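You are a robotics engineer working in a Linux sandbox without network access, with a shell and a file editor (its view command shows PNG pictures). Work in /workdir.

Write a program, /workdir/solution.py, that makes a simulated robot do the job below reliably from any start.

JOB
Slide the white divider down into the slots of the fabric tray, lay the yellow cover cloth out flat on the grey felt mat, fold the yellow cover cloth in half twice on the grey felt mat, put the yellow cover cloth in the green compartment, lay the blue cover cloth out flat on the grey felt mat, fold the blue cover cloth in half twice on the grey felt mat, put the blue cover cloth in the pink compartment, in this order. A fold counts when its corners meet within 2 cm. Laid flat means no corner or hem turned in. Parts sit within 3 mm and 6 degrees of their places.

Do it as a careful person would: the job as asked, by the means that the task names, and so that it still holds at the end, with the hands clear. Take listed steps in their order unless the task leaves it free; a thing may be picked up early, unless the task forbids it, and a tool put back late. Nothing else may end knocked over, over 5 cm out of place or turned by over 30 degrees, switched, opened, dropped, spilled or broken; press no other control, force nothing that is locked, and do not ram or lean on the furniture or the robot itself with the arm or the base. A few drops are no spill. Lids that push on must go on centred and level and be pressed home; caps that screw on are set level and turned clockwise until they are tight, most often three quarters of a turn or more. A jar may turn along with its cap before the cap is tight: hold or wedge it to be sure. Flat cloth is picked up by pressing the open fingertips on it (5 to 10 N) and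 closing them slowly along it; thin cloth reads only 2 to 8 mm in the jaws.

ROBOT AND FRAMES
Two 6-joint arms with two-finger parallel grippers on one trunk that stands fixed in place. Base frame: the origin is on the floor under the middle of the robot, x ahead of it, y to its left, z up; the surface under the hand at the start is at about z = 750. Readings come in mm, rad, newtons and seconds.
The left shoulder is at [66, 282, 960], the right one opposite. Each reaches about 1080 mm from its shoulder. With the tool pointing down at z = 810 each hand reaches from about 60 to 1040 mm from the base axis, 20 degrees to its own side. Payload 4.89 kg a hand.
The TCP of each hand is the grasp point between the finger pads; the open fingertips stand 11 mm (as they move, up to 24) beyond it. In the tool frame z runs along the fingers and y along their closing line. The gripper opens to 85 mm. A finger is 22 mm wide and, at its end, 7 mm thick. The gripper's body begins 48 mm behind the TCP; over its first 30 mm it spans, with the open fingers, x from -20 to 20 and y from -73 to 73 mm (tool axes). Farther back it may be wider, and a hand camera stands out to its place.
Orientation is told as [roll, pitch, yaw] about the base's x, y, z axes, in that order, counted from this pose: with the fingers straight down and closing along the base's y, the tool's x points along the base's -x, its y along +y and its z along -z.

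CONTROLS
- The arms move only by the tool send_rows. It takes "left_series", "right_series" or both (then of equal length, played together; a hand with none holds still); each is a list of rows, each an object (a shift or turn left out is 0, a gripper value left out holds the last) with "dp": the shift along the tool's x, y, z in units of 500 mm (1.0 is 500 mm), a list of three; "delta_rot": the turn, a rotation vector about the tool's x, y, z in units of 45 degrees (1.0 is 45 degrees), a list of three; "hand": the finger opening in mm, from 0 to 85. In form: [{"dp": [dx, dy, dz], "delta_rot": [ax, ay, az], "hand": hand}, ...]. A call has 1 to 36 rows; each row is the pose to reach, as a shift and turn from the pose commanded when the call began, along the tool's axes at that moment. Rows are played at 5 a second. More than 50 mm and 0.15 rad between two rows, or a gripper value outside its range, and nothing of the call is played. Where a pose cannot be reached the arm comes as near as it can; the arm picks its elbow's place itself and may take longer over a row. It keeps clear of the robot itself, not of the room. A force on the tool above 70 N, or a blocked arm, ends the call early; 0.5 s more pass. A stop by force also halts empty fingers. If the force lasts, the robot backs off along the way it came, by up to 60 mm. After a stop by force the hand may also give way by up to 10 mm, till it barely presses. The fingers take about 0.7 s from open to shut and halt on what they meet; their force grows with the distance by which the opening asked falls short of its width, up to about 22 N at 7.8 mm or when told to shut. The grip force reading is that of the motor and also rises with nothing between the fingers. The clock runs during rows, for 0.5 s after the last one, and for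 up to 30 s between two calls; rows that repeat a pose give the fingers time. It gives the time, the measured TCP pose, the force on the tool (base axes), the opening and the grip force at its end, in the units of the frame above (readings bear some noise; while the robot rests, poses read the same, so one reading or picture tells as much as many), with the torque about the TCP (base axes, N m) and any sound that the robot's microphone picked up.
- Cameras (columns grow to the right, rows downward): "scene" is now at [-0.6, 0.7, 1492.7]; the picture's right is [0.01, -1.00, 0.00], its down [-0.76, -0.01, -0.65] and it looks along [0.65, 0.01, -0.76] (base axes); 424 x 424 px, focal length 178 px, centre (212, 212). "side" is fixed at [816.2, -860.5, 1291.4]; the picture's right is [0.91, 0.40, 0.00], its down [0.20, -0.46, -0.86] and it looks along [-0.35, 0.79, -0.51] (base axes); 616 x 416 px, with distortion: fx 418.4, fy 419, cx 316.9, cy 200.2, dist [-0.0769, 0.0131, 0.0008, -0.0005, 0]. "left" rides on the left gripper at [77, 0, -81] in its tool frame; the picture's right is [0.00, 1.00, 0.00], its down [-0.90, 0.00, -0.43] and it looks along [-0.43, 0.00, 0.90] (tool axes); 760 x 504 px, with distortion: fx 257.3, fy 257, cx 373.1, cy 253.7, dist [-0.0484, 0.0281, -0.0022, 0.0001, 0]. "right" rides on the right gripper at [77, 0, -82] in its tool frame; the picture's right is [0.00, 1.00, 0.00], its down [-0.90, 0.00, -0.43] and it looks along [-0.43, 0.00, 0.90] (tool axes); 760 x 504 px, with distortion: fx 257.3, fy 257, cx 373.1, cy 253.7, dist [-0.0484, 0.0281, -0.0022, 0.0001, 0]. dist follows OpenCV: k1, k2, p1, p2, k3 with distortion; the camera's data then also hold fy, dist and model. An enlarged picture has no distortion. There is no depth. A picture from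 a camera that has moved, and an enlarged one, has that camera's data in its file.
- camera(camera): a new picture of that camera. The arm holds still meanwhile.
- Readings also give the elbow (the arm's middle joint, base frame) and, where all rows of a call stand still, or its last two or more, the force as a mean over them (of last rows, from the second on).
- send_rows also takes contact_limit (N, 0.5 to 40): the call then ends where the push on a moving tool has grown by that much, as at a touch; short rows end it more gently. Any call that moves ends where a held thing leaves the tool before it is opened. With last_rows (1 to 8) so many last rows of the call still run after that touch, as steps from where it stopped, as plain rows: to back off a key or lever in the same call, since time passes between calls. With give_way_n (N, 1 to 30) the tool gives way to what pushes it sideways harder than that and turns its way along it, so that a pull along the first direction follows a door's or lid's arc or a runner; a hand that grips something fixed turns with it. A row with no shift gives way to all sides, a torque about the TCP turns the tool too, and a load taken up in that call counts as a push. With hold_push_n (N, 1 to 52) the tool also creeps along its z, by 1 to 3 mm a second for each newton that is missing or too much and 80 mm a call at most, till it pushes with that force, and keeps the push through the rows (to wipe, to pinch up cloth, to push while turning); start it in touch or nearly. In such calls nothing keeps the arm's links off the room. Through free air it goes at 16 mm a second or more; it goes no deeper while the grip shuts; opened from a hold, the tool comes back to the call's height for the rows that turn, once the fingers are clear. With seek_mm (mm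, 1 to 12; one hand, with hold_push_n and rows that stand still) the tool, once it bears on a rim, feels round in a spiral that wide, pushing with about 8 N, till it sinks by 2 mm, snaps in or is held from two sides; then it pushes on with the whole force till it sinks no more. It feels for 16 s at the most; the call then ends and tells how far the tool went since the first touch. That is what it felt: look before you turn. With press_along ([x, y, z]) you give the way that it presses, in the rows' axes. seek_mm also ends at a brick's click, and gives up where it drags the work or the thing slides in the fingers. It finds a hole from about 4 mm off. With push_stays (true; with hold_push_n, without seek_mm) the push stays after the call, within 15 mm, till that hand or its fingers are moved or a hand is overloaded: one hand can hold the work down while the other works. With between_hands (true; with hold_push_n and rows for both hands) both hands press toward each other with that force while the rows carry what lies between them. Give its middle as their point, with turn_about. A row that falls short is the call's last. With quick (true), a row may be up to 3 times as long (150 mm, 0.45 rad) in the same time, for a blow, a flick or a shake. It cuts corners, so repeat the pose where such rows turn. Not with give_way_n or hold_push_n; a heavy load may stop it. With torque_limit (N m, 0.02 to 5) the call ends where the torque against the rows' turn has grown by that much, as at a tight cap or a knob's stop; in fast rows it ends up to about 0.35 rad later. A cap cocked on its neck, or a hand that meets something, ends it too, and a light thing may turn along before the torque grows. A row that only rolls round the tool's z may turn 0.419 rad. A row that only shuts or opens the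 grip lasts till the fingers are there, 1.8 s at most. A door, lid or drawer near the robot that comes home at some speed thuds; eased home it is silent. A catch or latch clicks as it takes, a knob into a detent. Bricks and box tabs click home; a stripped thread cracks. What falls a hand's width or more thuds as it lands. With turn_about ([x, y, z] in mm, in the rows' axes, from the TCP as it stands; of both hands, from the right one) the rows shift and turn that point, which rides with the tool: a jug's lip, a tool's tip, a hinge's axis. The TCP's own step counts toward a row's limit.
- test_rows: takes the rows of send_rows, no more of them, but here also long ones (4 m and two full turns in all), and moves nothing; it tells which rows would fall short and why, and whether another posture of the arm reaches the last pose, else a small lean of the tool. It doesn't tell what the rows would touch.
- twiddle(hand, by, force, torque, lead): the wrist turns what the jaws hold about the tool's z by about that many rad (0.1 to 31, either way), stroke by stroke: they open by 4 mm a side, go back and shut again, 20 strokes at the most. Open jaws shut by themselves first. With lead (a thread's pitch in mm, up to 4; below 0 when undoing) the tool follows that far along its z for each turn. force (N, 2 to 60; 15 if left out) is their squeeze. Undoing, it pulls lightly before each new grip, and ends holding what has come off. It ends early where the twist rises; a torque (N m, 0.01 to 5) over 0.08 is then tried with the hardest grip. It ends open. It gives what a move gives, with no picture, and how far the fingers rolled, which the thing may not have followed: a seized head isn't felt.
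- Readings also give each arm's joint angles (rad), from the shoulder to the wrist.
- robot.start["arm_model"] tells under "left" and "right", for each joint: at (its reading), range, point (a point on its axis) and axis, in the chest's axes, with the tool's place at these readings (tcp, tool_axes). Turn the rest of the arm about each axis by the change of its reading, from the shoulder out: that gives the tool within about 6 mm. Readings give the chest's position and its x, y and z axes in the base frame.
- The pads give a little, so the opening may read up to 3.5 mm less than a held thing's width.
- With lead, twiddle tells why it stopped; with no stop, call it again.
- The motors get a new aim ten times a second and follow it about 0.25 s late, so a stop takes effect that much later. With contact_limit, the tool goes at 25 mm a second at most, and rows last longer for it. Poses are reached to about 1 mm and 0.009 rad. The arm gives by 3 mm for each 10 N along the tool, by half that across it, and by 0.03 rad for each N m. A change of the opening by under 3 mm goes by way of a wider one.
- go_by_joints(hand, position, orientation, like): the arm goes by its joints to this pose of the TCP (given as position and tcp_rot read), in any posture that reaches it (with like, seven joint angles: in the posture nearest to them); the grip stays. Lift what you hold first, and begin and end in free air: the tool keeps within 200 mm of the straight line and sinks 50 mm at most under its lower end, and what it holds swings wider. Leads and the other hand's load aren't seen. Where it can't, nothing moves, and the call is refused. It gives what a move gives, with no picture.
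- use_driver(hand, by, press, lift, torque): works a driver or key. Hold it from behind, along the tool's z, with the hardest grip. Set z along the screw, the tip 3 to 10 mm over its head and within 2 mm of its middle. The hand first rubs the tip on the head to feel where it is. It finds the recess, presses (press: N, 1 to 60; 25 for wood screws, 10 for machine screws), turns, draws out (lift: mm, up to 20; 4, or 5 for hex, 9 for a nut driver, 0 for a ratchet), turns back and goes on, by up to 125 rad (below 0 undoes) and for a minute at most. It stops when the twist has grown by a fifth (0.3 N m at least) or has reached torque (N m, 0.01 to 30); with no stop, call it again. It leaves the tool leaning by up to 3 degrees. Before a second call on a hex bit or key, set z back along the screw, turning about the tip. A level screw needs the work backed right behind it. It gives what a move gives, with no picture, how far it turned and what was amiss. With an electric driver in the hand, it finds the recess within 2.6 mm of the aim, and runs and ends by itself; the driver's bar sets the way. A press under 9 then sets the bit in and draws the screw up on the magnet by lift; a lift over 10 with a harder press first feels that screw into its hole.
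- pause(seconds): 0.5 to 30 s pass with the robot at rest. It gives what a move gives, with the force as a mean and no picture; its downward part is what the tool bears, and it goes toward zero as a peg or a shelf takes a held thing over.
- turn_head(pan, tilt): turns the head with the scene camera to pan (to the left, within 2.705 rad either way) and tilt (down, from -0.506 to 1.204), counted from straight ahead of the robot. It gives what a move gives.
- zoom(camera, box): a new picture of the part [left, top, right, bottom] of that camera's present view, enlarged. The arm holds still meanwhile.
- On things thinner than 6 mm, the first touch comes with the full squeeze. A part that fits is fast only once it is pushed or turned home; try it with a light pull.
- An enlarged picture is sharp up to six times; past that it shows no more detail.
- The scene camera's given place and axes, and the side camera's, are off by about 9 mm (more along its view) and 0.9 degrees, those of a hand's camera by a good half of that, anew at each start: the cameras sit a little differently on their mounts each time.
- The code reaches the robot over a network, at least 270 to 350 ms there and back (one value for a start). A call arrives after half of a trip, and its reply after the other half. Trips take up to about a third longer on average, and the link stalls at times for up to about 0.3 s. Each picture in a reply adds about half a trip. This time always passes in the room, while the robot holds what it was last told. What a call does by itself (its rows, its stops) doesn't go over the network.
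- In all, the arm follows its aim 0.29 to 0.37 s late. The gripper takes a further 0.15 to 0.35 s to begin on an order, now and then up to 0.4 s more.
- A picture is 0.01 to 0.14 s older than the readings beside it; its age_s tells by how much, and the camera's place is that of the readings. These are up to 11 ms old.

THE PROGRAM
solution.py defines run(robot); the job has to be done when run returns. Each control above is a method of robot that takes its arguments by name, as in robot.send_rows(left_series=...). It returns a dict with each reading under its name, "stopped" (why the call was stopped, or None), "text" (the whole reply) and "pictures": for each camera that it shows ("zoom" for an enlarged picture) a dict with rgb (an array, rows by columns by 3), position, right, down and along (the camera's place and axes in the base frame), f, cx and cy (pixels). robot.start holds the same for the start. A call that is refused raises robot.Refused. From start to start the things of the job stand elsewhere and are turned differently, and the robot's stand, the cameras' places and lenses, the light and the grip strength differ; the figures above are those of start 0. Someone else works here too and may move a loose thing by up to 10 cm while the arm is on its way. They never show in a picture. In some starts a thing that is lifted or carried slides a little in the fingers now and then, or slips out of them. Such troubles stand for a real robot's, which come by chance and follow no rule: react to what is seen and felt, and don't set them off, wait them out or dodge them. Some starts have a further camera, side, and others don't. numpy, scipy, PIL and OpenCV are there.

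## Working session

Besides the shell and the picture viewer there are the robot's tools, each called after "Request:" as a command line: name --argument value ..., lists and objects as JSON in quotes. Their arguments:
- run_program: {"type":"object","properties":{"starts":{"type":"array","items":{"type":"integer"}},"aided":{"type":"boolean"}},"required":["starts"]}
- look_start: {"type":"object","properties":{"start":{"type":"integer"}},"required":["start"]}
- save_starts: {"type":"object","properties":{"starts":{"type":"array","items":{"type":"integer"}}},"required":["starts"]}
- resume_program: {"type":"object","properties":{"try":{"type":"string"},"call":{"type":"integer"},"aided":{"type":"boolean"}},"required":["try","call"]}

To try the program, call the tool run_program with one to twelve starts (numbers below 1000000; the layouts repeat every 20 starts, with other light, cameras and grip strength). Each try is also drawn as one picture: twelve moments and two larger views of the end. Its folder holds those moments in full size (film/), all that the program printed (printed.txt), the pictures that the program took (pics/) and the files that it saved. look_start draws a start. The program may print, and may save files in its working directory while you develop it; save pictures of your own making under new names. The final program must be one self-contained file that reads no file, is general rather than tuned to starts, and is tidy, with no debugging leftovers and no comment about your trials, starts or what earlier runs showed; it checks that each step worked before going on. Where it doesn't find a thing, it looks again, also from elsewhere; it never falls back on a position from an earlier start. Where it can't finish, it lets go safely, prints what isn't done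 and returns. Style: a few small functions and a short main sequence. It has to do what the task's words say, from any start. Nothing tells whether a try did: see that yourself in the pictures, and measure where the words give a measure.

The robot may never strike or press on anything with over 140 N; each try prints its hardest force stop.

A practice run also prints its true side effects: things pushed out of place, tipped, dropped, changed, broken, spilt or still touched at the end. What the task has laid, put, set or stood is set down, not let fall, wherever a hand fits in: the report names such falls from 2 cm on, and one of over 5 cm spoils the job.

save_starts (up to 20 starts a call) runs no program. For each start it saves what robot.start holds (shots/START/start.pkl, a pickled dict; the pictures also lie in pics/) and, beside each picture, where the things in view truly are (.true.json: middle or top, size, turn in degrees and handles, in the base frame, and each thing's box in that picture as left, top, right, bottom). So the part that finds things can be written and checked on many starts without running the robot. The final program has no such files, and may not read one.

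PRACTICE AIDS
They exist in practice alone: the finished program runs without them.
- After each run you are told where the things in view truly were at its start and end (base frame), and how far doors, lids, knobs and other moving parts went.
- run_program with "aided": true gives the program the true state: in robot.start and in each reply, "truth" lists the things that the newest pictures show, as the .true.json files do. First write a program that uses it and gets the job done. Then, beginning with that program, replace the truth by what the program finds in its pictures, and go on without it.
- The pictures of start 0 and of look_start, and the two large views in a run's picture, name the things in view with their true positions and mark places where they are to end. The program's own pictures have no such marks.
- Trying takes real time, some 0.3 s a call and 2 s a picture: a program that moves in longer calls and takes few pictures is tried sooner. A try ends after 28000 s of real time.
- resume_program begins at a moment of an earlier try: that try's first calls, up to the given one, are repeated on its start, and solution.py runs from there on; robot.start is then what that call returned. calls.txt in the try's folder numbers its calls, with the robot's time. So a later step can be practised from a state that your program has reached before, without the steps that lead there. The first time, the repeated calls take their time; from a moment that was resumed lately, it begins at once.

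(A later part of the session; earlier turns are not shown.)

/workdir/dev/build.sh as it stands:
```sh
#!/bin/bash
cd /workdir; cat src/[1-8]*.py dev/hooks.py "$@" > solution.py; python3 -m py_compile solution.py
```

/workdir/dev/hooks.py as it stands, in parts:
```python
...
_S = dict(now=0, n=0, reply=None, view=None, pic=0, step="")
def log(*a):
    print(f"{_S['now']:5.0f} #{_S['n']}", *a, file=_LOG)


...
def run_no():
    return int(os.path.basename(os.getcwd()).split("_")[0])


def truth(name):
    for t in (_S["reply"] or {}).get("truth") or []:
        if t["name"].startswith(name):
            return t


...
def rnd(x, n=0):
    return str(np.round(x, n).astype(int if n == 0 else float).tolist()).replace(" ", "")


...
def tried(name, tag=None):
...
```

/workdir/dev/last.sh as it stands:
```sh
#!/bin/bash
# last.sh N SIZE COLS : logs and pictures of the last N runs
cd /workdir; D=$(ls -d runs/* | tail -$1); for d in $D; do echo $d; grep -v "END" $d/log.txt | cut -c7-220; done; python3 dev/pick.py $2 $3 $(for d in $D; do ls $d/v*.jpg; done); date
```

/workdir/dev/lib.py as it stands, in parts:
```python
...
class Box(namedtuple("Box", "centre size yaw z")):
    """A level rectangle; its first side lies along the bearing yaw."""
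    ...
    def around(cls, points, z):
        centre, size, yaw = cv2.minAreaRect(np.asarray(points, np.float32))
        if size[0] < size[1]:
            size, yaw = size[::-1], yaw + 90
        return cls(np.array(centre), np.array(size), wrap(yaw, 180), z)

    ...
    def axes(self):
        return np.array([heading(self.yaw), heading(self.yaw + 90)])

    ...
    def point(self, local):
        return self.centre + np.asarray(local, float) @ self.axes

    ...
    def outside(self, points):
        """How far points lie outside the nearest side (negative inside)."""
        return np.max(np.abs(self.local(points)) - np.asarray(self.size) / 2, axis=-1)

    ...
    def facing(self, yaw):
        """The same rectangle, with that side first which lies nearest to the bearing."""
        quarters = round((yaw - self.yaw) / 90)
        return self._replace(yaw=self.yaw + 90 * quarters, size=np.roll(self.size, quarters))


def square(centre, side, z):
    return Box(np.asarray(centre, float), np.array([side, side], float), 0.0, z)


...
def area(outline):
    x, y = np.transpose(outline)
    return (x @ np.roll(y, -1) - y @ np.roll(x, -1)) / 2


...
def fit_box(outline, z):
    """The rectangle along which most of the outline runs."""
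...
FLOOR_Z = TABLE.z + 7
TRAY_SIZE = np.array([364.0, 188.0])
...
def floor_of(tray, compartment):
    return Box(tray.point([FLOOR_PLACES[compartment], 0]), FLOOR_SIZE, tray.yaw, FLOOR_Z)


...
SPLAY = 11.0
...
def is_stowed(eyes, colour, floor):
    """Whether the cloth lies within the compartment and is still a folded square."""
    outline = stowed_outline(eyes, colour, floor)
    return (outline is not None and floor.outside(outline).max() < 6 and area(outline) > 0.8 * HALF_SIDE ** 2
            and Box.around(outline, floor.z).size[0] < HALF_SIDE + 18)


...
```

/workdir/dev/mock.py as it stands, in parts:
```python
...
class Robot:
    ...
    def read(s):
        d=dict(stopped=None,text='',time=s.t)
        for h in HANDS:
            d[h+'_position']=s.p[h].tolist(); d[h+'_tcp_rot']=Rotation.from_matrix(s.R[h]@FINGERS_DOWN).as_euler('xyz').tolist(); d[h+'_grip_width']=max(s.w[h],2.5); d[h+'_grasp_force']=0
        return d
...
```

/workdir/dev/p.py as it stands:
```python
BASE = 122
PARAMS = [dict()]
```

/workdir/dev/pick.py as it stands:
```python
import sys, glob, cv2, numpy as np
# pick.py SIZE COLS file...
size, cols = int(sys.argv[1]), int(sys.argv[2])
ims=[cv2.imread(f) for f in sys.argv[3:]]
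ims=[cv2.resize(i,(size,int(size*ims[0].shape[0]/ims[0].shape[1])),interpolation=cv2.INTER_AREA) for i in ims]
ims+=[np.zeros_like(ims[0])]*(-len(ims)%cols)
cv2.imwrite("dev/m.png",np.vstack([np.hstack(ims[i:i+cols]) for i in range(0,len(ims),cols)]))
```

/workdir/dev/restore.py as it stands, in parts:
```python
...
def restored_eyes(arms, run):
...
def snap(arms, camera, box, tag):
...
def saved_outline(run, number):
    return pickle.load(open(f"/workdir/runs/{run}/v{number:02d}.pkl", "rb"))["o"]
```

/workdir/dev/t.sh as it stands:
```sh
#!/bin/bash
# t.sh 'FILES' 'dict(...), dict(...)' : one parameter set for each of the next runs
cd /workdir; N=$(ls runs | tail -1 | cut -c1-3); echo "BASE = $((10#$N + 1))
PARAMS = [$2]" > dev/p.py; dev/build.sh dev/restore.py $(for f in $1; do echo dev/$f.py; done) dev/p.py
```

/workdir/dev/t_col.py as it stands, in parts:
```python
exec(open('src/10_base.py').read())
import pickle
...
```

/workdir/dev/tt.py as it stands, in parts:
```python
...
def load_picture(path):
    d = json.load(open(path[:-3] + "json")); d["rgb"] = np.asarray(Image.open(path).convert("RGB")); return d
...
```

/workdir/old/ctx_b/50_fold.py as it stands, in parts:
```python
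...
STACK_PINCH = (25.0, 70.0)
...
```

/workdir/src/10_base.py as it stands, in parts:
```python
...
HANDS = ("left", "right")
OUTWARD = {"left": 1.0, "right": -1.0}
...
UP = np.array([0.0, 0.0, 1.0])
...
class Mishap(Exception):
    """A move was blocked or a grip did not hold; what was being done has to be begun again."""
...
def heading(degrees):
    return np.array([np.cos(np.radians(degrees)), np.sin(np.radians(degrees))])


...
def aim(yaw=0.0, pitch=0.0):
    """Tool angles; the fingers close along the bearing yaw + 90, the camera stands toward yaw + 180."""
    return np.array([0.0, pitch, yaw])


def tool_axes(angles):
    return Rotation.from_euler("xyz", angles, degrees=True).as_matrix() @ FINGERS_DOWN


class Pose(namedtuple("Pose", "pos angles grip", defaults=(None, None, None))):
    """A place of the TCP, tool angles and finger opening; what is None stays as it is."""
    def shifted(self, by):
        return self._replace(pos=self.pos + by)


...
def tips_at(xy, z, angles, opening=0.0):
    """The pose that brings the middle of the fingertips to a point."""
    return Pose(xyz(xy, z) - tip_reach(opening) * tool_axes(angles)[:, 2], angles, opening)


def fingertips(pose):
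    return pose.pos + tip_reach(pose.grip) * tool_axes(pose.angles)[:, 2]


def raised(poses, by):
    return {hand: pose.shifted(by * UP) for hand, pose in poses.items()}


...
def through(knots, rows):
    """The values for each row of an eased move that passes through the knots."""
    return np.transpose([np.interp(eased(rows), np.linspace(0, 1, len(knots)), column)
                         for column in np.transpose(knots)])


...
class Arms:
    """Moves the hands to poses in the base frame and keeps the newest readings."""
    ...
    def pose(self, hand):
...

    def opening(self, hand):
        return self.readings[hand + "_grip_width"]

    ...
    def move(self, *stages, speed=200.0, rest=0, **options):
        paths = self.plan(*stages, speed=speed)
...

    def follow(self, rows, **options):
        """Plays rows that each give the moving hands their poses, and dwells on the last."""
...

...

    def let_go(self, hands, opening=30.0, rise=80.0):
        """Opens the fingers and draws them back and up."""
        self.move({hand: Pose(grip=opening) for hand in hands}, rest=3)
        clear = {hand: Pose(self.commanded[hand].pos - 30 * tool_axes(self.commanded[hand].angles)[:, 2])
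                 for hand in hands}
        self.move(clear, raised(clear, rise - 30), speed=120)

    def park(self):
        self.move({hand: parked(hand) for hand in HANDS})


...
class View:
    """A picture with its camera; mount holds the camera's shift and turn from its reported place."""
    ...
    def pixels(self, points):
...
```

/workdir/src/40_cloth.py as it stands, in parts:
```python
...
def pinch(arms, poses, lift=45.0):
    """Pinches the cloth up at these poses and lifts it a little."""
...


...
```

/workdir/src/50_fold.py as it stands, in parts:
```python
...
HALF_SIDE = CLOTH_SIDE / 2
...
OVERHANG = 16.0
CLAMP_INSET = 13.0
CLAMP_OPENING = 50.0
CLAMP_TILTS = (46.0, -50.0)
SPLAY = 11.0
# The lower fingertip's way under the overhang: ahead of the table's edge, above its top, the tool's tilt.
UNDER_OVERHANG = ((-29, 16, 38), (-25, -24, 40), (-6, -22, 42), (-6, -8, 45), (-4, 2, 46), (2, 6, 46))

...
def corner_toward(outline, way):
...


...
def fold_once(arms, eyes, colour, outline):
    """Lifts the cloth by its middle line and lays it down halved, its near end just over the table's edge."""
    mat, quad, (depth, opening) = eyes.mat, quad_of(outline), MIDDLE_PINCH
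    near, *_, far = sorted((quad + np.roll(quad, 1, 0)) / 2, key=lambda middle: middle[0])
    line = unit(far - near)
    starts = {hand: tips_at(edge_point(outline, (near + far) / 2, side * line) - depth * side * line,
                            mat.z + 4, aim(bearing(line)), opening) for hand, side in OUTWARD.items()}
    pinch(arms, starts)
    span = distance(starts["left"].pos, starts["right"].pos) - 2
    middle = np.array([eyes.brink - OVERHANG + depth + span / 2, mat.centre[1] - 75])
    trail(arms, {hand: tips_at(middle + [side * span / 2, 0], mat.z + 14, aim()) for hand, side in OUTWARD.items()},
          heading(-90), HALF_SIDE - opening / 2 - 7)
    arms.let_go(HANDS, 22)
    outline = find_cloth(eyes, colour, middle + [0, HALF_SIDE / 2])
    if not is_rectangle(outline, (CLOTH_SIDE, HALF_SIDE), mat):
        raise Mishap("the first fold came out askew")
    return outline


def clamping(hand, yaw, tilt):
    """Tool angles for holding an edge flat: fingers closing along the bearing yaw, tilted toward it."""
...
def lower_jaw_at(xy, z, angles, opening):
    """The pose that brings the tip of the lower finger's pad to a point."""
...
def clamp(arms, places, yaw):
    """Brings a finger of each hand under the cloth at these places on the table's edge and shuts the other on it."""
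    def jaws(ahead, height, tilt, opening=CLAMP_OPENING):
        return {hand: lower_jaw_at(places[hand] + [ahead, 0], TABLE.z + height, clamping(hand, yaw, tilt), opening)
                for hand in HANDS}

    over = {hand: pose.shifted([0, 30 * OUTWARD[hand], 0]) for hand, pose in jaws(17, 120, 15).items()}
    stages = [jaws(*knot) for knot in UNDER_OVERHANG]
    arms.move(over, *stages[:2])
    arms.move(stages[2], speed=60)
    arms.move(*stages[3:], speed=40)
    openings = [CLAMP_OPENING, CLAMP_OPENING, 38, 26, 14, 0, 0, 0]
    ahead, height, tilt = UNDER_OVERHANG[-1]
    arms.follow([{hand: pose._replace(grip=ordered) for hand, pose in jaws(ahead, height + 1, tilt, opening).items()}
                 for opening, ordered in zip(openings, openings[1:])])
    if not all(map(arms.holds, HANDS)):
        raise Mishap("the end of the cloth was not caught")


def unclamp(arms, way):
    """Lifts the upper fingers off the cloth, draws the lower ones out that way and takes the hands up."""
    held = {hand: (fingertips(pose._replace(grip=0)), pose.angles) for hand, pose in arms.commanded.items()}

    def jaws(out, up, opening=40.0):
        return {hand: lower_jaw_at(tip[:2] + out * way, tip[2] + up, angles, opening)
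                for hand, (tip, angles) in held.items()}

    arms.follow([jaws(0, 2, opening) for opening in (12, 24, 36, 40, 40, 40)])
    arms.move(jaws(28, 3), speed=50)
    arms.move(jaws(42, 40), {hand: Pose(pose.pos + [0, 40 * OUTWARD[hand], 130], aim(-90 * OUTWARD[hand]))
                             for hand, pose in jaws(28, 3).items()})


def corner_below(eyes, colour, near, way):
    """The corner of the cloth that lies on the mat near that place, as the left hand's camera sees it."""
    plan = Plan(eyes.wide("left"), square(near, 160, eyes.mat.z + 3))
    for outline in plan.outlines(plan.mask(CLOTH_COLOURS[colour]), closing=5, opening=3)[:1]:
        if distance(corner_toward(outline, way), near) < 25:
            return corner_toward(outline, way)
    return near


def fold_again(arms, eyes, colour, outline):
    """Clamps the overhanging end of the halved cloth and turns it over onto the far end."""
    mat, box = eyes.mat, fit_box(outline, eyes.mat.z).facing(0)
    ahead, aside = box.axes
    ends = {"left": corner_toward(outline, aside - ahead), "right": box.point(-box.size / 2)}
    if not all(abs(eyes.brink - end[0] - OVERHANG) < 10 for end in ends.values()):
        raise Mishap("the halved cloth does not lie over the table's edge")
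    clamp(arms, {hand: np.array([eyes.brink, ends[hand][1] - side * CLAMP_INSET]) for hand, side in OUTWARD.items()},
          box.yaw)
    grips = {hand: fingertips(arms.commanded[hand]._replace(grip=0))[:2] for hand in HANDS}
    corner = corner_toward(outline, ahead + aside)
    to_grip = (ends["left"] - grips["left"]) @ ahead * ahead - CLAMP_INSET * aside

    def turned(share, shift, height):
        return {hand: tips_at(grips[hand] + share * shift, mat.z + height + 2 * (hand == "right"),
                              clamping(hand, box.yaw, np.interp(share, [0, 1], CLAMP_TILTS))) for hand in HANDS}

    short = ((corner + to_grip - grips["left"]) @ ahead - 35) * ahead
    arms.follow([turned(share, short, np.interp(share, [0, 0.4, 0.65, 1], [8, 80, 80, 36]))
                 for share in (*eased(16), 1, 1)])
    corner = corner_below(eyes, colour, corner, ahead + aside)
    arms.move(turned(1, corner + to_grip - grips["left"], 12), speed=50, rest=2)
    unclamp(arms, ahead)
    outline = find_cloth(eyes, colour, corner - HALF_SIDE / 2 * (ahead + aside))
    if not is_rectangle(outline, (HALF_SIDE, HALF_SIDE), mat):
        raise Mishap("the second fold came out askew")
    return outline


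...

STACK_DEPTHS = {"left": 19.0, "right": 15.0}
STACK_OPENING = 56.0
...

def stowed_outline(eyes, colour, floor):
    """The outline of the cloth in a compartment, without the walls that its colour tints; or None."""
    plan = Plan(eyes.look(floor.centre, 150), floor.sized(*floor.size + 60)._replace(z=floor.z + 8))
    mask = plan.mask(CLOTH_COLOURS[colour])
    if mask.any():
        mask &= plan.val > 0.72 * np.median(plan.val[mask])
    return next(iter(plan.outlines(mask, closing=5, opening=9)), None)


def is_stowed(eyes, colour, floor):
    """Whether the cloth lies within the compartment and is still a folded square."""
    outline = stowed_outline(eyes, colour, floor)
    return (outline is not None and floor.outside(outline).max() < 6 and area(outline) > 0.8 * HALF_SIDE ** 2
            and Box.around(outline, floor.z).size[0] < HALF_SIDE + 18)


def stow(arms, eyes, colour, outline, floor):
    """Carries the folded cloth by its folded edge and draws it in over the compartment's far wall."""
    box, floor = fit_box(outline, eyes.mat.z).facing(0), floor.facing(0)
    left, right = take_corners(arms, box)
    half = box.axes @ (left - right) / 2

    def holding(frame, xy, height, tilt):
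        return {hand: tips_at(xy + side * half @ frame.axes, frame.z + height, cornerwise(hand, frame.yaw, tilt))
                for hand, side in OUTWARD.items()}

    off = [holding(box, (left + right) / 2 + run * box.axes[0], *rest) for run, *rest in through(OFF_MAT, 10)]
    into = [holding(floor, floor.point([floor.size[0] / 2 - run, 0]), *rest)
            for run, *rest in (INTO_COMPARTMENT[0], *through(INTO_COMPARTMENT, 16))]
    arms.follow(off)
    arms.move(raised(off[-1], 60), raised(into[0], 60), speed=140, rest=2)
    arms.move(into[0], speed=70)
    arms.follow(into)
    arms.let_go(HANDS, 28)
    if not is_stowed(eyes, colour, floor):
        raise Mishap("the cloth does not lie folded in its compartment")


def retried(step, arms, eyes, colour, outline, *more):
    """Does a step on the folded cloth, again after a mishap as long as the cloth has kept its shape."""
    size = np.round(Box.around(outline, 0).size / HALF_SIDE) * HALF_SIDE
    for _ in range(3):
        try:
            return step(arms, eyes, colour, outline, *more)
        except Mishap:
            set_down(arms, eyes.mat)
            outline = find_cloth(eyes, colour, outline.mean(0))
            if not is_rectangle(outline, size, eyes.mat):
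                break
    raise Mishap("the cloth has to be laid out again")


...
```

View /workdir/dev/m.png

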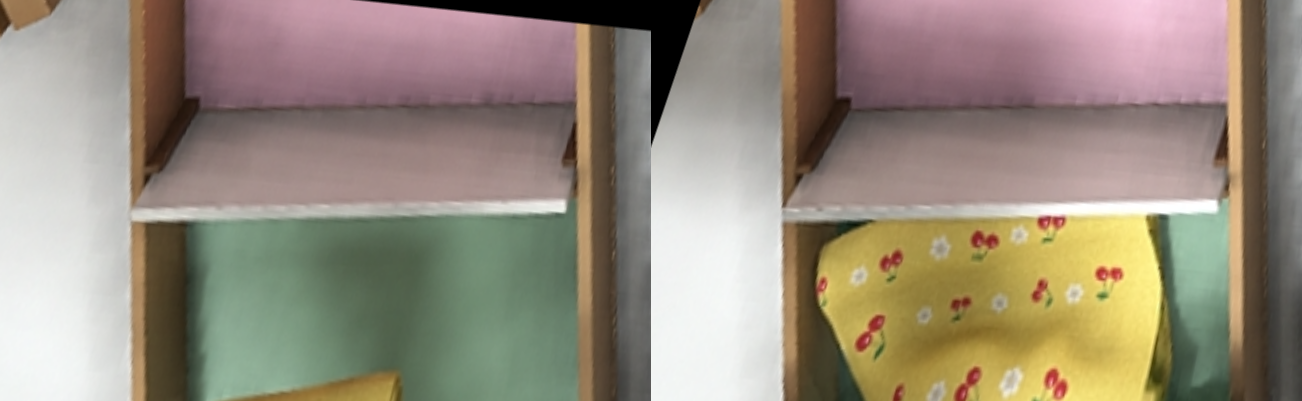

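```bash
cd /workdir && cat > dev/s1.py <<'EOF'

DEPTHS, OPENING, SKEW, RELEASE, PULL = dict(left=26.0, right=23.0), 80.0, -5.0, 30, 5.0
OFF = ((0, 8, 0), (10, 54, 0), (30, 92, 0), (60, 132, 0))
INTO = ((10, 140, 4), (45, 108, 4), (80, 82, 8), (108, 54, 11), (126, 20, 14))


def cornerwise(hand, yaw, tilt=0.0, splay=SPLAY):
    side = OUTWARD[hand]
    lean = Rotation.from_euler("ZYX", [yaw, -tilt, -side * splay], degrees=True)
    return (lean * Rotation.from_euler("z", -135 * side, degrees=True)).as_euler("xyz", degrees=True)


def take_corners(arms, eyes, box):
    places = {hand: box.point(box.size / 2 * [1, side] + [0, PULL * (hand == "right")]) + DEPTHS[hand] * heading(box.yaw - 135 * side)
              for hand, side in OUTWARD.items()}
    left, right = (tips_at(places[hand], box.z + 4, cornerwise(hand, box.yaw, splay=0), OPENING) for hand in HANDS)
    arms.move({"right": right.shifted([0, -110, 115]), "left": left.shifted(115 * UP)})
    pinch(arms, {"left": left}, lift=2)
    probe(arms, eyes, "left", ["left"])
    arms.move({"left": tips_at(places["left"], box.z + 8, cornerwise("left", box.yaw, splay=2 * SPLAY))}, speed=40)
    pinch(arms, {"right": right}, lift=2)
    arms.move({hand: tips_at(places[hand], box.z + 8, cornerwise(hand, box.yaw)) for hand in HANDS}, speed=40)
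    return places["left"], places["right"]


def probe(arms, eyes, tag, hands=HANDS):
    tip = np.mean([fingertips(arms.pose(h)._replace(grip=0)) for h in hands], axis=0)
    ltip = fingertips(arms.pose("left")._replace(grip=0))
    v = View(load_picture("/workdir/runs/093_start29/pics/000_scene.png")); c = v.pixels(tip - [30, 0, min(tip[2] - 760, 40)])
    snap(arms, "scene", [int(c[0] - 30), int(c[1] - 30), int(c[0] + 30), int(c[1] + 30)], tag)
    t = truth(_S["colour"])
    log("PROBE", tag, "tip", rnd(tip - [0, 0, 754]), t and rnd(np.array(t["own_corners"]) - ltip), "w", arms.opening("left"), arms.opening("right"),
        "tray", (truth("fabric") or {}).get("centre"), "F", [arms.readings[h + "_contact_force"] for h in HANDS])
    if t: log("   mid", rnd(t["centre"] - tip), "outline", rnd(np.array(t["corners"]) - tip), "top", round(t["top_z"] - tip[2]))


def stow(arms, eyes, colour, outline, floor):
    box, floor = fit_box(outline, eyes.mat.z).facing(0), floor.facing(0)
    left, right = take_corners(arms, eyes, box)
    half = box.axes @ (left - right) / 2

    def holding(frame, xy, height, tilt):
        return {hand: tips_at(xy + side * half @ frame.axes, frame.z + height, cornerwise(hand, frame.yaw, tilt))
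                for hand, side in OUTWARD.items()}

    off = [holding(box, (left + right) / 2 - run * box.axes[0], *rest) for run, *rest in through(OFF, 8)]
    into = [holding(floor._replace(yaw=floor.yaw + SKEW), floor.point([run - floor.size[0] / 2, 0]), *rest) for run, *rest in (INTO[0], *through(INTO, 14))]
    arms.follow(off)
    arms.move(raised(off[-1], 35), raised(into[0], 35), speed=140, rest=1)
    probe(arms, eyes, "hanging")
    arms.move(into[0], speed=70)
    arms.follow(into)
    probe(arms, eyes, "laid")
    arms.move({hand: Pose(grip=RELEASE) for hand in HANDS}, rest=3)
    probe(arms, eyes, "opened")
    arms.let_go(HANDS, RELEASE)
    probe(arms, eyes, "risen")
    log("OK", is_stowed(eyes, colour, floor))


tried("stow", "stow")


@guarded
def run(robot):
    P = PARAMS[run_no() - BASE]; log("PARAMS", P); globals().update(P)
    arms = Arms(robot); eyes = restored_eyes(arms, "093_start29"); mat = eyes.mat; colour = _S["colour"] = "yellow"
    tray = Box(np.array([633.4, -314.8]), TRAY_SIZE, 0.2, FLOOR_Z)
    stow(arms, eyes, colour, saved_outline("104_start29", 9), floor_of(tray, P.get("into", "green")))
EOF
dev/t.sh s1 'dict()'
```

```text
(no output)
```

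Request:
resume_program --try "104_start29" --call 160 --aided true

```text
start 29: the program ran to its end; ended at 472 s after 27 calls; force stops 0; side effects: none; picture: runs/123_start29/film.png
truly, at the start (base frame, mm): white divider middle [547.0, -490.0, 779.0], turned 24.0 degrees; yellow cover cloth middle [556.0, 307.0, 767.0], its own corners [[517.0, 301.0, 752.0], [540.0, 397.0, 751.0], [505.0, 247.0, 774.0], [600.0, 181.0, 751.0]], 27% lying open; grey felt mat top [625.0, -15.0, 754.0], turned -90.0 degrees; green compartment top [723.0, -315.0, 757.0], turned -90.0 degrees; blue cover cloth middle [750.0, 308.0, 766.0], its own corners [[645.0, 335.0, 751.0], [712.0, 268.0, 751.0], [785.0, 182.0, 751.0], [804.0, 389.0, 751.0]], 35% lying open; pink compartment top [544.0, -315.0, 757.0], turned -90.0 degrees; fabric tray middle [633.0, -315.0, 770.0], turned -90.0 degrees; light switch rocker middle [1036.0, 200.0, 1143.0], turned to 7.0 degrees (shut -7.0, open 7.0); slotted stand middle [547.0, -490.0, 760.0], turned -66.0 degrees
truly, at the end (base frame, mm): white divider middle [633.0, -314.0, 780.0], turned -90.0 degrees; yellow cover cloth middle [720.0, -299.0, 764.0], its own corners [[799.0, -258.0, 768.0], [798.0, -255.0, 769.0], [796.0, -258.0, 771.0], [783.0, -258.0, 788.0]], 24% lying open; grey felt mat top [625.0, -15.0, 754.0], turned -90.0 degrees; green compartment top [722.0, -315.0, 757.0], turned -90.0 degrees; blue cover cloth middle [750.0, 308.0, 766.0], its own corners [[645.0, 335.0, 751.0], [712.0, 268.0, 751.0], [785.0, 182.0, 751.0], [804.0, 389.0, 751.0]], 35% lying open; pink compartment top [543.0, -315.0, 757.0], turned -90.0 degrees; fabric tray middle [633.0, -315.0, 770.0], turned -90.0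 degrees; slotted stand middle [546.0, -489.0, 760.0], turned -66.0 degrees
truly, parts that move: light switch rocker turns from -7 (shut) to 7 (open) degrees: 7 at the start, 7 to 7 on the way, 7 at the end
```

```bash
cd /workdir && dev/last.sh 1 460 3
```

```text
runs/123_start29
#0 PARAMS {}
#6 PINCH stow l[647,18]y-136o80 w6.1 g13
#7 PROBE left tip [648,18,0] [[14,11,11],[14,13,13],[14,12,19],[-2,2,29]] w 6.1 80.3 tray [633.0, -315.0, 770.0] F [[-3.5, 1.4, 22.4], [0.0, 0.5, 0.3]]
#7    mid [-47,-46,9] outline [[-117,-116,10],[19,-104,5],[14,13,13],[-99,21,14]] top 34
#13 PINCH stow r[648,-82]y134o80 w3.8 g8
#17 PROBE hanging tip [647,-314,178] [[14,12,10],[15,14,11],[13,16,17],[-2,8,28]] w 5.2 3.8 tray [633.0, -315.0, 770.0] F [[-0.1, 0.2, -0.3], [-0.3, 0.4, -0.4]]
#17    mid [-31,21,-19] outline [[-74,-32,-70],[-6,-48,3],[18,64,12],[-27,98,-57]] top 36
#20 PROBE laid tip [762,-314,24] [[12,12,12],[12,14,13],[10,15,19],[-7,7,27]] w 5.2 3.8 tray [633.0, -315.0, 770.0] F [[-0.6, -0.7, -0.6], [0.1, 0.1, 0.4]]
#20    mid [-46,19,-3] outline [[-118,-34,-20],[-6,-48,0],[16,64,14],[-80,86,6]] top 33
#22 PROBE opened tip [762,-314,24] [[26,9,-4],[18,15,1],[16,12,16],[-9,11,30]] w 30.2 30.0 tray [633.0, -315.0, 770.0] F [[0.5, 0.0, -0.2], [-0.5, -0.1, -0.2]]
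#22    mid [-46,17,-9] outline [[-126,-33,-20],[7,-58,-18],[30,59,-3],[-82,86,7]] top 33
#25 PROBE risen tip [755,-313,102] [[39,-1,-89],[38,2,-88],[36,-1,-86],[23,-1,-69]] w 30.2 30.0 tray [633.0, -315.0, 770.0] F [[1.1, -0.4, 0.2], [0.1, -0.5, 0.3]]
#25    mid [-35,14,-92] outline [[-119,-34,-98],[12,-70,-97],[43,58,-87],[-75,85,-72]] top -64
#27 SEEN v6 yellow after stow A=0.20 box[131,125] around[138,134] short[1,2,2,12] dent-20 | open 0.24 top 792 SPREAD 26 flat16 [[5,-1,18],[4,2,19],[2,-1,21],[-11,-1,38]]
#27 STOWED out 7 centre [-11,11]
#27 OK False
#27 RESULT stow True
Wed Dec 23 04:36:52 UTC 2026
```

View /workdir/dev/m.png

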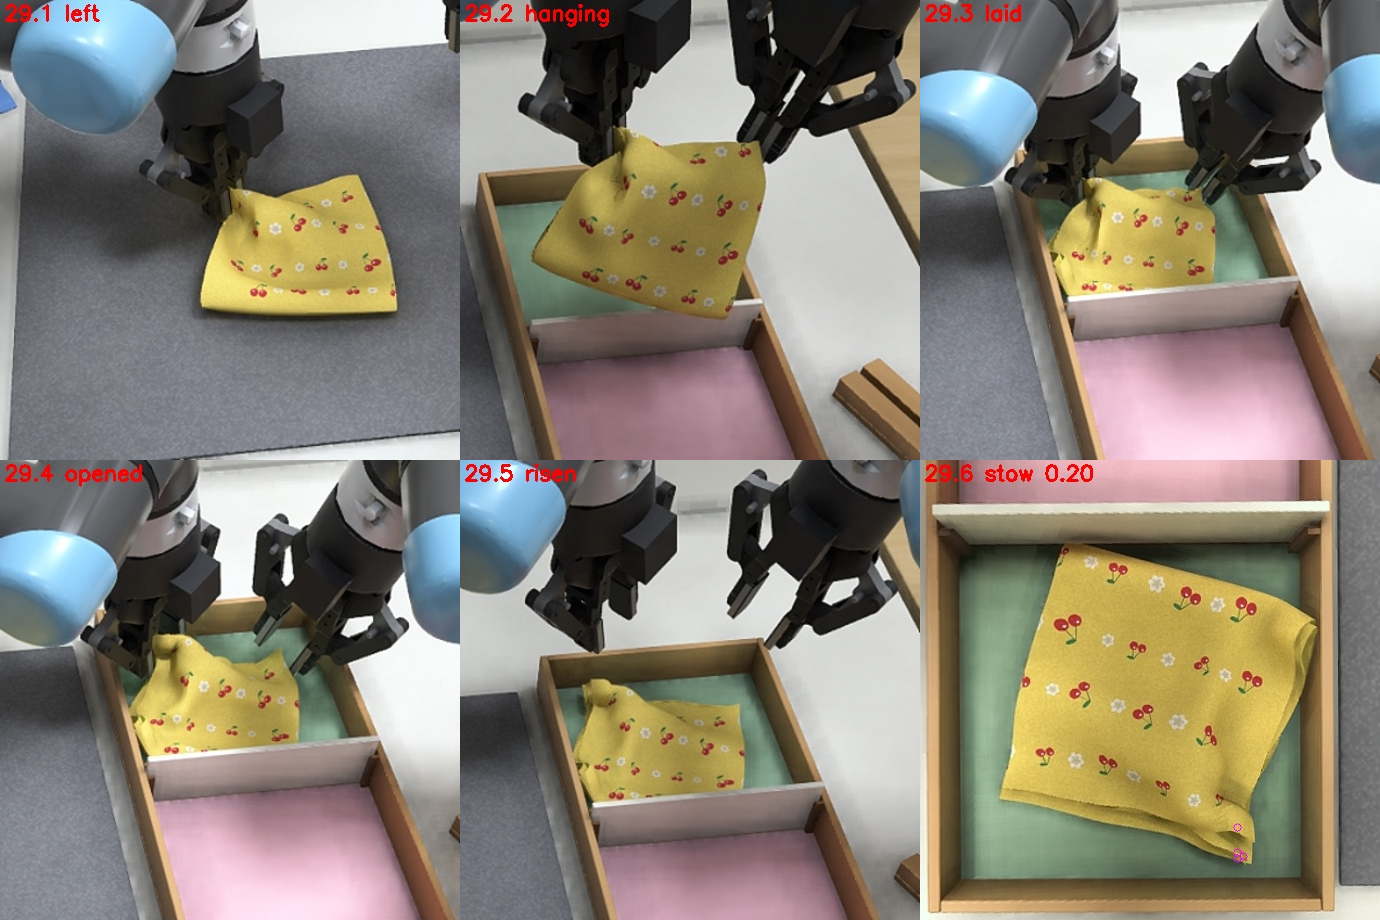

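```bash
cd /workdir && python3 - <<'EOF'
s=open('dev/s1.py').read()
s=s.replace('''    arms.move({hand: Pose(grip=RELEASE) for hand in HANDS}, rest=3)
    probe(arms, eyes, "opened")
''','').replace('    probe(arms, eyes, "risen")\n','')
open('dev/s1.py','w').write(s)
EOF
dev/t.sh s1 'dict(DEPTHS=dict(left=18.,right=20.), OPENING=74., PULL=10., SKEW=0., into="pink")'
```

```text
(no output)
```

Request:
resume_program --try "104_start29" --call 160 --aided true

```text
start 29: the program ran to its end; ended at 463 s after 24 calls; force stops 0; side effects: none; picture: runs/124_start29/film.png
truly, at the start (base frame, mm): white divider middle [547.0, -490.0, 779.0], turned 24.0 degrees; yellow cover cloth middle [556.0, 307.0, 767.0], its own corners [[517.0, 301.0, 752.0], [540.0, 397.0, 751.0], [505.0, 247.0, 774.0], [600.0, 181.0, 751.0]], 27% lying open; grey felt mat top [625.0, -15.0, 754.0], turned -90.0 degrees; green compartment top [723.0, -315.0, 757.0], turned -90.0 degrees; blue cover cloth middle [750.0, 308.0, 766.0], its own corners [[645.0, 335.0, 751.0], [712.0, 268.0, 751.0], [785.0, 182.0, 751.0], [804.0, 389.0, 751.0]], 35% lying open; pink compartment top [544.0, -315.0, 757.0], turned -90.0 degrees; fabric tray middle [633.0, -315.0, 770.0], turned -90.0 degrees; light switch rocker middle [1036.0, 200.0, 1143.0], turned to 7.0 degrees (shut -7.0, open 7.0); slotted stand middle [547.0, -490.0, 760.0], turned -66.0 degrees
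truly, at the end (base frame, mm): white divider middle [633.0, -314.0, 780.0], turned -90.0 degrees; yellow cover cloth middle [542.0, -321.0, 767.0], its own corners [[598.0, -257.0, 758.0], [605.0, -256.0, 758.0], [597.0, -251.0, 760.0], [591.0, -249.0, 769.0]], 24% lying open; grey felt mat top [625.0, -15.0, 754.0], turned -90.0 degrees; green compartment top [723.0, -315.0, 757.0], turned -90.0 degrees; blue cover cloth middle [750.0, 308.0, 766.0], its own corners [[645.0, 335.0, 751.0], [712.0, 268.0, 751.0], [785.0, 182.0, 751.0], [804.0, 389.0, 751.0]], 35% lying open; pink compartment top [544.0, -315.0, 757.0], turned -90.0 degrees; fabric tray middle [633.0, -315.0, 770.0], turned -90.0 degrees; slotted stand middle [546.0, -489.0, 760.0], turned -66.0 degrees
truly, parts that move: light switch rocker turns from -7 (shut) to 7 (open) degrees: 7 at the start, 7 to 7 on the way, 7 at the end
```

```bash
cd /workdir && dev/last.sh 1 400 4; for s in 33 36 40 42 39; do echo == $s; cut -c1-200 runs/119_start$s/log.txt | head -24; done
```

```text
runs/124_start29
#0 PARAMS {'DEPTHS': {'left': 18.0, 'right': 20.0}, 'OPENING': 74.0, 'PULL': 10.0, 'SKEW': 0.0, 'into': 'pink'}
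#6 PINCH stow l[653,24]y-136o74 w4.3 g27
#7 PROBE left tip [654,24,0] [[5,6,3],[6,5,5],[6,7,9],[6,4,13]] w 4.3 74.3 tray [633.0, -315.0, 770.0] F [[-1.2, 2.5, 17.6], [-0.2, -0.4, 1.0]]
#7    mid [-54,-54,7] outline [[-125,-123,12],[13,-118,12],[6,7,9],[-114,15,12]] top 29
#13 PINCH stow r[651,-79]y134o74 w5.9 g8
#17 PROBE hanging tip [468,-316,176] [[5,6,1],[6,6,4],[6,9,8],[5,7,13]] w 4.3 4.2 tray [633.0, -315.0, 770.0] F [[0.8, -2.6, 0.0], [0.5, 1.4, -0.5]]
#17    mid [-34,-4,-11] outline [[-62,54,-43],[-52,-84,-43],[8,-61,6],[6,60,7]] top 36
#20 PROBE laid tip [583,-315,21] [[4,5,2],[5,5,5],[4,8,9],[3,6,13]] w 4.3 4.2 tray [633.0, -315.0, 770.0] F [[0.8, -0.5, -0.6], [0.3, 1.2, -0.6]]
#20    mid [-45,-5,1] outline [[-115,48,-12],[-79,-85,-16],[9,-61,8],[4,59,8]] top 35
#24 SEEN v4 yellow after stow A=0.21 box[135,117] around[143,139] short[1,1,1,2] dent-20 | open 0.24 top 792 SPREAD 19 flat16 [[0,-4,8],[7,-3,8],[-1,2,10],[-7,4,19]]
#24 STOWED out -2 centre [-16,-14]
#24 OK True
#24 RESULT stow True
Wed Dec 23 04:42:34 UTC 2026
== 33
   45 #24 TRAY [633.4,-315.5] -0.29 mat [624.9,-15.5] 751.9 true [633.0, -315.0, 770.0]
   51 #28 STAND [579.6,-469.4] 2.3 [88.2,39.5] true [[580.0, -469.0, 779.0], 2.0]
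   67 #33 !! stopped in row 17 (right hand): the held thing left the tool; the commanded pose is now the measured one w=0.2,0.2
   67 #33 MISHAP insert a grip was lost w 0.2 0.2
  164 #90 !! right hand out of reach, approached as far as the arm can: row 4 (row 4: joint 3 at its end (1 is at the shoulder); shor w=85.3,84.7
  172 #92 !! right hand out of reach, approached as far as the arm can: row 11 (row 11: joint 3 at its end (1 is at the shoulder); sh w=85.3,84.7
  179 #95 !! right hand out of reach, approached as far as the arm can: row 11 (row 11: joint 3 at its end (1 is at the shoulder); sh w=85.3,84.7
  185 #97 !! right hand out of reach, approached as far as the arm can: row 11 (row 11: joint 3 at its end (1 is at the shoulder); sh w=85.3,84.7
  196 #103 GIVEUP ^^^^^^^^^^^^^^^^^^^^^^^^^^^ |                         lambda view, near: divider_in(view, square(near, 420, 0), 1.0), 190, near, square(near, 0, 0)) |                         ^^^^^^^
  205 #106 END
== 36
   47 #24 TRAY [632.7,-314.7] 0.13 mat [625.1,-14.6] 752.4 true [633.0, -315.0, 770.0]
   53 #28 STAND [558.2,-482.1] 4.0 [88.5,39.6] true [[559.0, -482.0, 779.0], 4.0]
  145 #75 GIVEUP ^^^^^^^^^^^^^^^^^^^^^^^^^^^ |                         lambda view, near: divider_in(view, square(near, 420, 0), 1.0), 190, near, square(near, 0, 0)) |                         ^^^^^^^^
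  154 #78 END
== 40
   48 #24 TRAY [633.0,-314.7] 0.09 mat [625.1,-14.7] 752.1 true [633.0, -315.0, 770.0]
   55 #28 STAND [593.8,-469.3] 8.7 [88.5,39.7] true [[593.0, -469.0, 779.0], 9.0]
   69 #34 MISHAP take_from_stand a grip was lost w 0.0 0.0
  147 #74 GIVEUP ^^^^^^^^^^^^^^^^^^^^^^^^^^^ |                         lambda view, near: divider_in(view, square(near, 420, 0), 1.0), 190, near, square(near, 0, 0)) |                         ^^^^^^^^
  156 #77 END
== 42
   46 #24 TRAY [633.0,-315.2] 0.18 mat [625.1,-15.0] 752.0 true [633.0, -315.0, 770.0]
   53 #28 STAND [615.5,-475.3] -12.8 [88.6,39.5] true [[615.0, -475.0, 779.0], -13.0]
   69 #33 !! stopped in row 15 (right hand): the held thing left the tool; the commanded pose is now the measured one w=0.0,0.1
   69 #33 MISHAP insert a grip was lost w 0.0 0.1
  157 #85 GIVEUP ^^^^^^^^^^^^^^^^^^^^^^^^^^^ |                         lambda view, near: divider_in(view, square(near, 420, 0), 1.0), 190, near, square(near, 0, 0)) |                         ^^^^^^^^
  167 #88 END
== 39
   48 #24 TRAY [633.8,-315.1] 0.21 mat [626.1,-15.0] 752.8 true [633.0, -315.0, 770.0]
   55 #28 STAND [627.1,-495.9] -14.5 [88.7,39.6] true [[626.0, -496.0, 779.0], -15.0]
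   72 #35 OFFSET [-0.0,1.5] w 5.0
   98 #50 SLID False [-1.5,3.4,49.3] [-0.1, 0.6, -0.9]
  106 #52 ONMAT z 802.8 w 4.6
  118 #58 OFFSET [-0.0,1.4] w 4.9
  147 #76 SLID False [1.6,4.0,50.0] [0.0, 0.9, 0.5]
  155 #78 ONMAT z 803.1 w 4.9
  163 #82 !! stopped in row 5 (right hand): the held thing left the tool; the commanded pose is now the measured one w=0.1,0.1
  163 #82 MISHAP insert a grip was lost w 0.1 0.1
  172 #86 DIVIDER [623.0,-16.4] -0.5 [191.0,4.8] true {'centre': [623.0, -16.0, 777.0], 'yaw': -1.0, 'size': [174.0, 5.0, 46.0]}
  191 #93 !! stopped in row 7 (right hand): the held thing left the tool; the commanded pose is now the measured one w=66.3,0.0
  191 #93 MISHAP straddle a grip was lost w 66.3 0.0
  202 #99 DIVIDER [622.9,-42.5] 0.0 [170.0,45.0] true {'centre': [622.0, -42.0, 756.0], 'yaw': 0.0, 'size': [174.0, 5.0, 46.0]}
  220 #105 STRADDLE left 66.12 w 46.0
  237 #111 HANDED w 4.6
  243 #113 ONMAT z 807.5 w 4.6
  256 #119 OFFSET [-0.0,0.5] w 4.7
  264 #123 SLID True [-0.8,1.1,0.5] [0.9, -0.5, 1.8]
  270 #127 TRAY [633.9,-314.0] 0.27 mat [626.1,-15.0] 752.8 true [633.0, -314.0, 770.0]
  279 #131 HOME True
  287 #135 SEEN v3 blue after start A=0.33 | open 0.35 top 803
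  310 #142 PINCH draw l[802,371]y85o60 w2.8 g12
  332 #148 SEEN v4 blue after draw A=0.43 | open 0.43 top 803
```

View /workdir/dev/m.png

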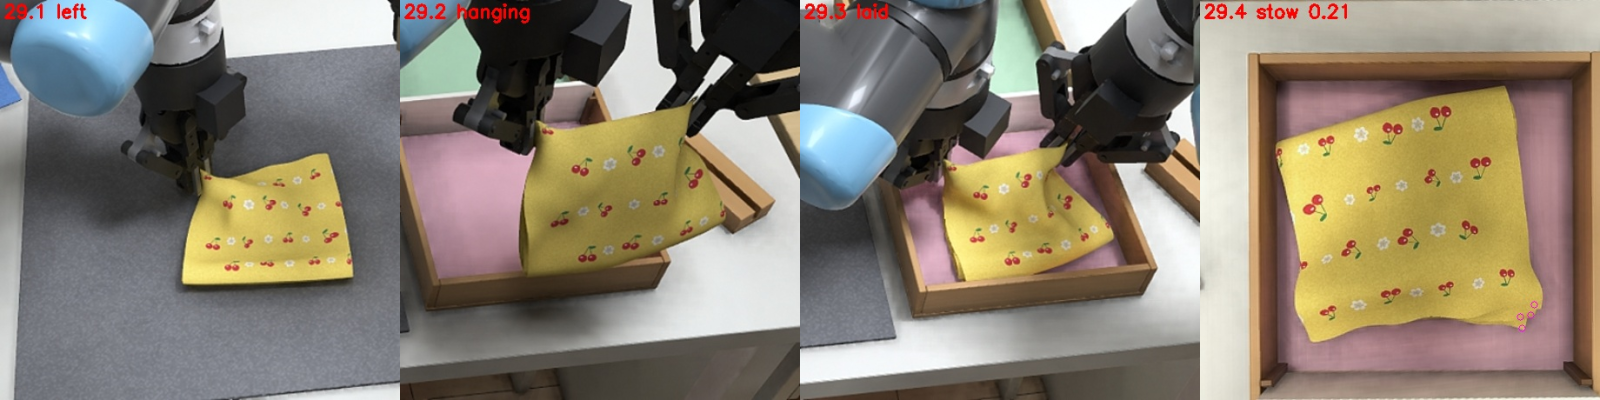

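```bash
cd /workdir && mkdir -p old/ctx_c && cp src/*.py old/ctx_c/ && python3 - <<'EOF'
import re
p='src/50_fold.py'; s=open(p).read()
a=s.index('STACK_DEPTHS = '); b=s.index('def stowed_outline')
s=s[:a]+'''STACK_PINCH = (17.0, 74.0)
STACK_SPAN = HALF_SIDE - 29
# The fingertips' ways as run, height and the tool's tilt: up off the mat, and in from a compartment's near wall.
OFF_MAT = ((0, 8, 0), (10, 54, 0), (30, 92, 0), (60, 132, 0))
INTO_COMPARTMENT = ((10, 140, 4), (45, 108, 4), (80, 82, 8), (110, 52, 11), (131, 15, 14))


def cornerwise(hand, yaw, tilt=0.0, splay=SPLAY):
    """Tool angles for that hand's far corner of a folded cloth; the hands lean back by tilt and apart by splay."""
    side = OUTWARD[hand]
    lean = Rotation.from_euler("ZYX", [yaw, -tilt, -side * splay], degrees=True)
    return (lean * Rotation.from_euler("z", -135 * side, degrees=True)).as_euler("xyz", degrees=True)


def take_corners(arms, outline, box):
    """Pinches all layers at both far corners, one hand leaning away while the other does; gives their middle."""
    depth, opening = STACK_PINCH
    places = {hand: (box.point(box.size / 2 * [1, side]) + corner_toward(outline, outward)) / 2 - depth * outward
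              for hand, side in OUTWARD.items() for outward in [heading(box.yaw + 45 * side)]}
    places["right"] += 3 * box.axes[1]
    left, right = (tips_at(places[hand], box.z + 4, cornerwise(hand, box.yaw, splay=0), opening) for hand in HANDS)
    arms.move({"left": left.shifted(115 * UP), "right": right.shifted([0, -110, 115])})
    pinch(arms, {"left": left}, lift=6)
    arms.move({"left": tips_at(places["left"], box.z + 8, cornerwise("left", box.yaw, splay=2 * SPLAY))}, speed=40)
    pinch(arms, {"right": right}, lift=6)
    arms.move({hand: tips_at(places[hand], box.z + 8, cornerwise(hand, box.yaw)) for hand in HANDS}, speed=40)
    return (places["left"] + places["right"]) / 2


'''+s[b:]
a=s.index('def is_stowed'); b=s.index('def retried')
s=s[:a]+'''def is_stowed(eyes, colour, floor):
    """Whether the cloth lies within the compartment and is still a folded square."""
    outline = stowed_outline(eyes, colour, floor)
    return (outline is not None and floor.outside(outline).max() < 11 and area(outline) > 0.7 * HALF_SIDE ** 2
            and Box.around(outline, floor.z).size[0] < HALF_SIDE + 18)


def stow(arms, eyes, colour, outline, floor):
    """Carries the folded cloth by its open edge, so that the corners stay together, and draws it in over a wall."""
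    box, floor = fit_box(outline, eyes.mat.z).facing(0), floor.facing(0)
    start = take_corners(arms, outline, box)

    def holding(frame, xy, height, tilt):
        return {hand: tips_at(xy + side * STACK_SPAN / 2 * frame.axes[1], frame.z + height,
                              cornerwise(hand, frame.yaw, tilt)) for hand, side in OUTWARD.items()}

    off = [holding(box, start - run * box.axes[0], *rest) for run, *rest in through(OFF_MAT, 8)]
    into = [holding(floor, floor.point([run - floor.size[0] / 2, 0]), *rest)
            for run, *rest in (INTO_COMPARTMENT[0], *through(INTO_COMPARTMENT, 14))]
    arms.follow(off)
    arms.move(raised(off[-1], 35), raised(into[0], 35), speed=140, rest=1)
    arms.move(into[0], speed=70)
    arms.follow(into)
    arms.let_go(HANDS, 28, back=0)
    if not is_stowed(eyes, colour, floor):
        raise Mishap("the cloth does not lie folded in its compartment")


'''+s[b:]
s=s.replace('CLAMP_OPENING = 50.0','CLAMP_OPENING = 62.0')
s=s.replace('((-29, 16, 38), (-25, -24, 40), (-6, -22, 42), (-6, -8, 45), (-4, 2, 46), (2, 6, 46))','((-29, 16, 38), (-25, -28, 40), (-5, -27, 42), (-5, -8, 45), (-3, 2, 46), (2, 6, 46))')
s=s.replace('openings = [CLAMP_OPENING, CLAMP_OPENING, 38, 26, 14, 0, 0, 0]','openings = [CLAMP_OPENING, CLAMP_OPENING, 50, 38, 26, 14, 0, 0, 0]')
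a=s.index('def unclamp'); b=s.index('def corner_below')
s=s[:a]+'''def unclamp(arms, yaw):
    """Lifts the upper fingers off the cloth, draws the lower ones out along the bearing and takes the hands up."""
    tips = {hand: fingertips(pose._replace(grip=0)) for hand, pose in arms.commanded.items()}

    def jaws(out, up, tilt, opening=40.0):
        return {hand: lower_jaw_at(tip[:2] + out * heading(yaw), tip[2] + up, clamping(hand, yaw, tilt), opening)
                for hand, tip in tips.items()}

    arms.follow([jaws(0, 2, CLAMP_TILTS[1], opening) for opening in (12, 24, 36, 40, 40, 40)])
    arms.move(jaws(26, 3, -46), speed=50)
    clear = jaws(40, 40, -34)
    arms.move(clear, {hand: Pose(pose.pos + [-20, 40 * OUTWARD[hand], 90], aim(-90 * OUTWARD[hand]))
                      for hand, pose in clear.items()})


'''+s[b:]
s=s.replace('unclamp(arms, ahead)','unclamp(arms, box.yaw)')
s=s.replace('to_grip = (ends["left"] - grips["left"]) @ ahead * ahead - CLAMP_INSET * aside','to_grip = ((ends["left"] - grips["left"]) @ ahead + CLAMP_SLACK) * ahead - CLAMP_INSET * aside')
s=s.replace('CLAMP_INSET = 13.0\n','CLAMP_INSET = 13.0\nCLAMP_SLACK = 3.0\n')
s=s.replace('mat.centre[1] - 75]','mat.centre[1] - 65]')
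open(p,'w').write(s)
p='src/10_base.py'; s=open(p).read()
a=s.index('    def let_go'); b=s.index('    def park(self)')
s=s[:a]+'''    def let_go(self, hands, opening=30.0, back=30.0):
        """Opens the fingers, draws them back that far and takes them up as far as the arms reach."""
        self.move({hand: Pose(grip=opening) for hand in hands}, rest=3)
        clear = {hand: Pose(self.commanded[hand].pos - back * tool_axes(self.commanded[hand].angles)[:, 2])
                 for hand in hands}
        with suppress(Mishap):
            self.move(clear, raised(clear, 80 - back), speed=120)

'''+s[b:]
open(p,'w').write(s)
EOF
grep -n "let_go(" src/*.py | grep -v "def "; for s in 33 36 40 42; do ls runs/119_start$s/pics/*.png | wc -l; ls runs/119_start$s/pics/*.png | sed -n '17,22p' | tr '\n' ' '; done
```

```text
src/30_divider.py:95:        arms.let_go([hand], 40)
src/30_divider.py:131:    arms.let_go([helper], STRADDLE)
src/30_divider.py:151:        arms.let_go([hand], STRADDLE if arms.opening(hand) > 20 else 30)
src/30_divider.py:197:            return arms.let_go([hand])
src/30_divider.py:238:            arms.let_go(HANDS, STRADDLE)
src/40_cloth.py:167:    arms.let_go([hand])
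src/40_cloth.py:178:    arms.let_go([hand for hand in HANDS if hand not in kept])
src/40_cloth.py:252:    arms.let_go(HANDS)
src/50_fold.py:60:    arms.let_go(HANDS, 22)
src/50_fold.py:214:    arms.let_go(HANDS, 28, back=0)
src/60_main.py:14:        arms.let_go(HANDS)
49
runs/119_start33/pics/032_right.png runs/119_start33/pics/035_zoom.png runs/119_start33/pics/047_zoom.png runs/119_start33/pics/049_zoom.png runs/119_start33/pics/052_zoom.png runs/119_start33/pics/054_right.png 37
runs/119_start36/pics/032_right.png runs/119_start36/pics/035_zoom.png runs/119_start36/pics/050_zoom.png runs/119_start36/pics/052_zoom.png runs/119_start36/pics/054_zoom.png runs/119_start36/pics/057_right.png 37
runs/119_start40/pics/033_right.png runs/119_start40/pics/035_zoom.png runs/119_start40/pics/049_zoom.png runs/119_start40/pics/051_zoom.png runs/119_start40/pics/054_zoom.png runs/119_start40/pics/056_right.png 43
runs/119_start42/pics/032_right.png runs/119_start42/pics/035_zoom.png runs/119_start42/pics/047_zoom.png runs/119_start42/pics/049_zoom.png runs/119_start42/pics/052_zoom.png runs/119_start42/pics/054_right.png 
```

```bash
cd /workdir && ls runs/119_start33/pics/*.png | sed -n '19,30p' | xargs -n1 basename | tr '\n' ' '; python3 dev/pick.py 520 3 runs/119_start33/pics/047_zoom.png runs/119_start33/pics/054_right.png runs/119_start36/pics/050_zoom.png runs/119_start36/pics/057_right.png runs/119_start40/pics/049_zoom.png runs/119_start42/pics/047_zoom.png runs/119_start42/pics/054_right.png runs/119_start40/pics/056_right.png
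```

```text
047_zoom.png 049_zoom.png 052_zoom.png 054_right.png 057_zoom.png 059_zoom.png 062_zoom.png 064_right.png 067_zoom.png 069_zoom.png 072_zoom.png 074_right.png 
```

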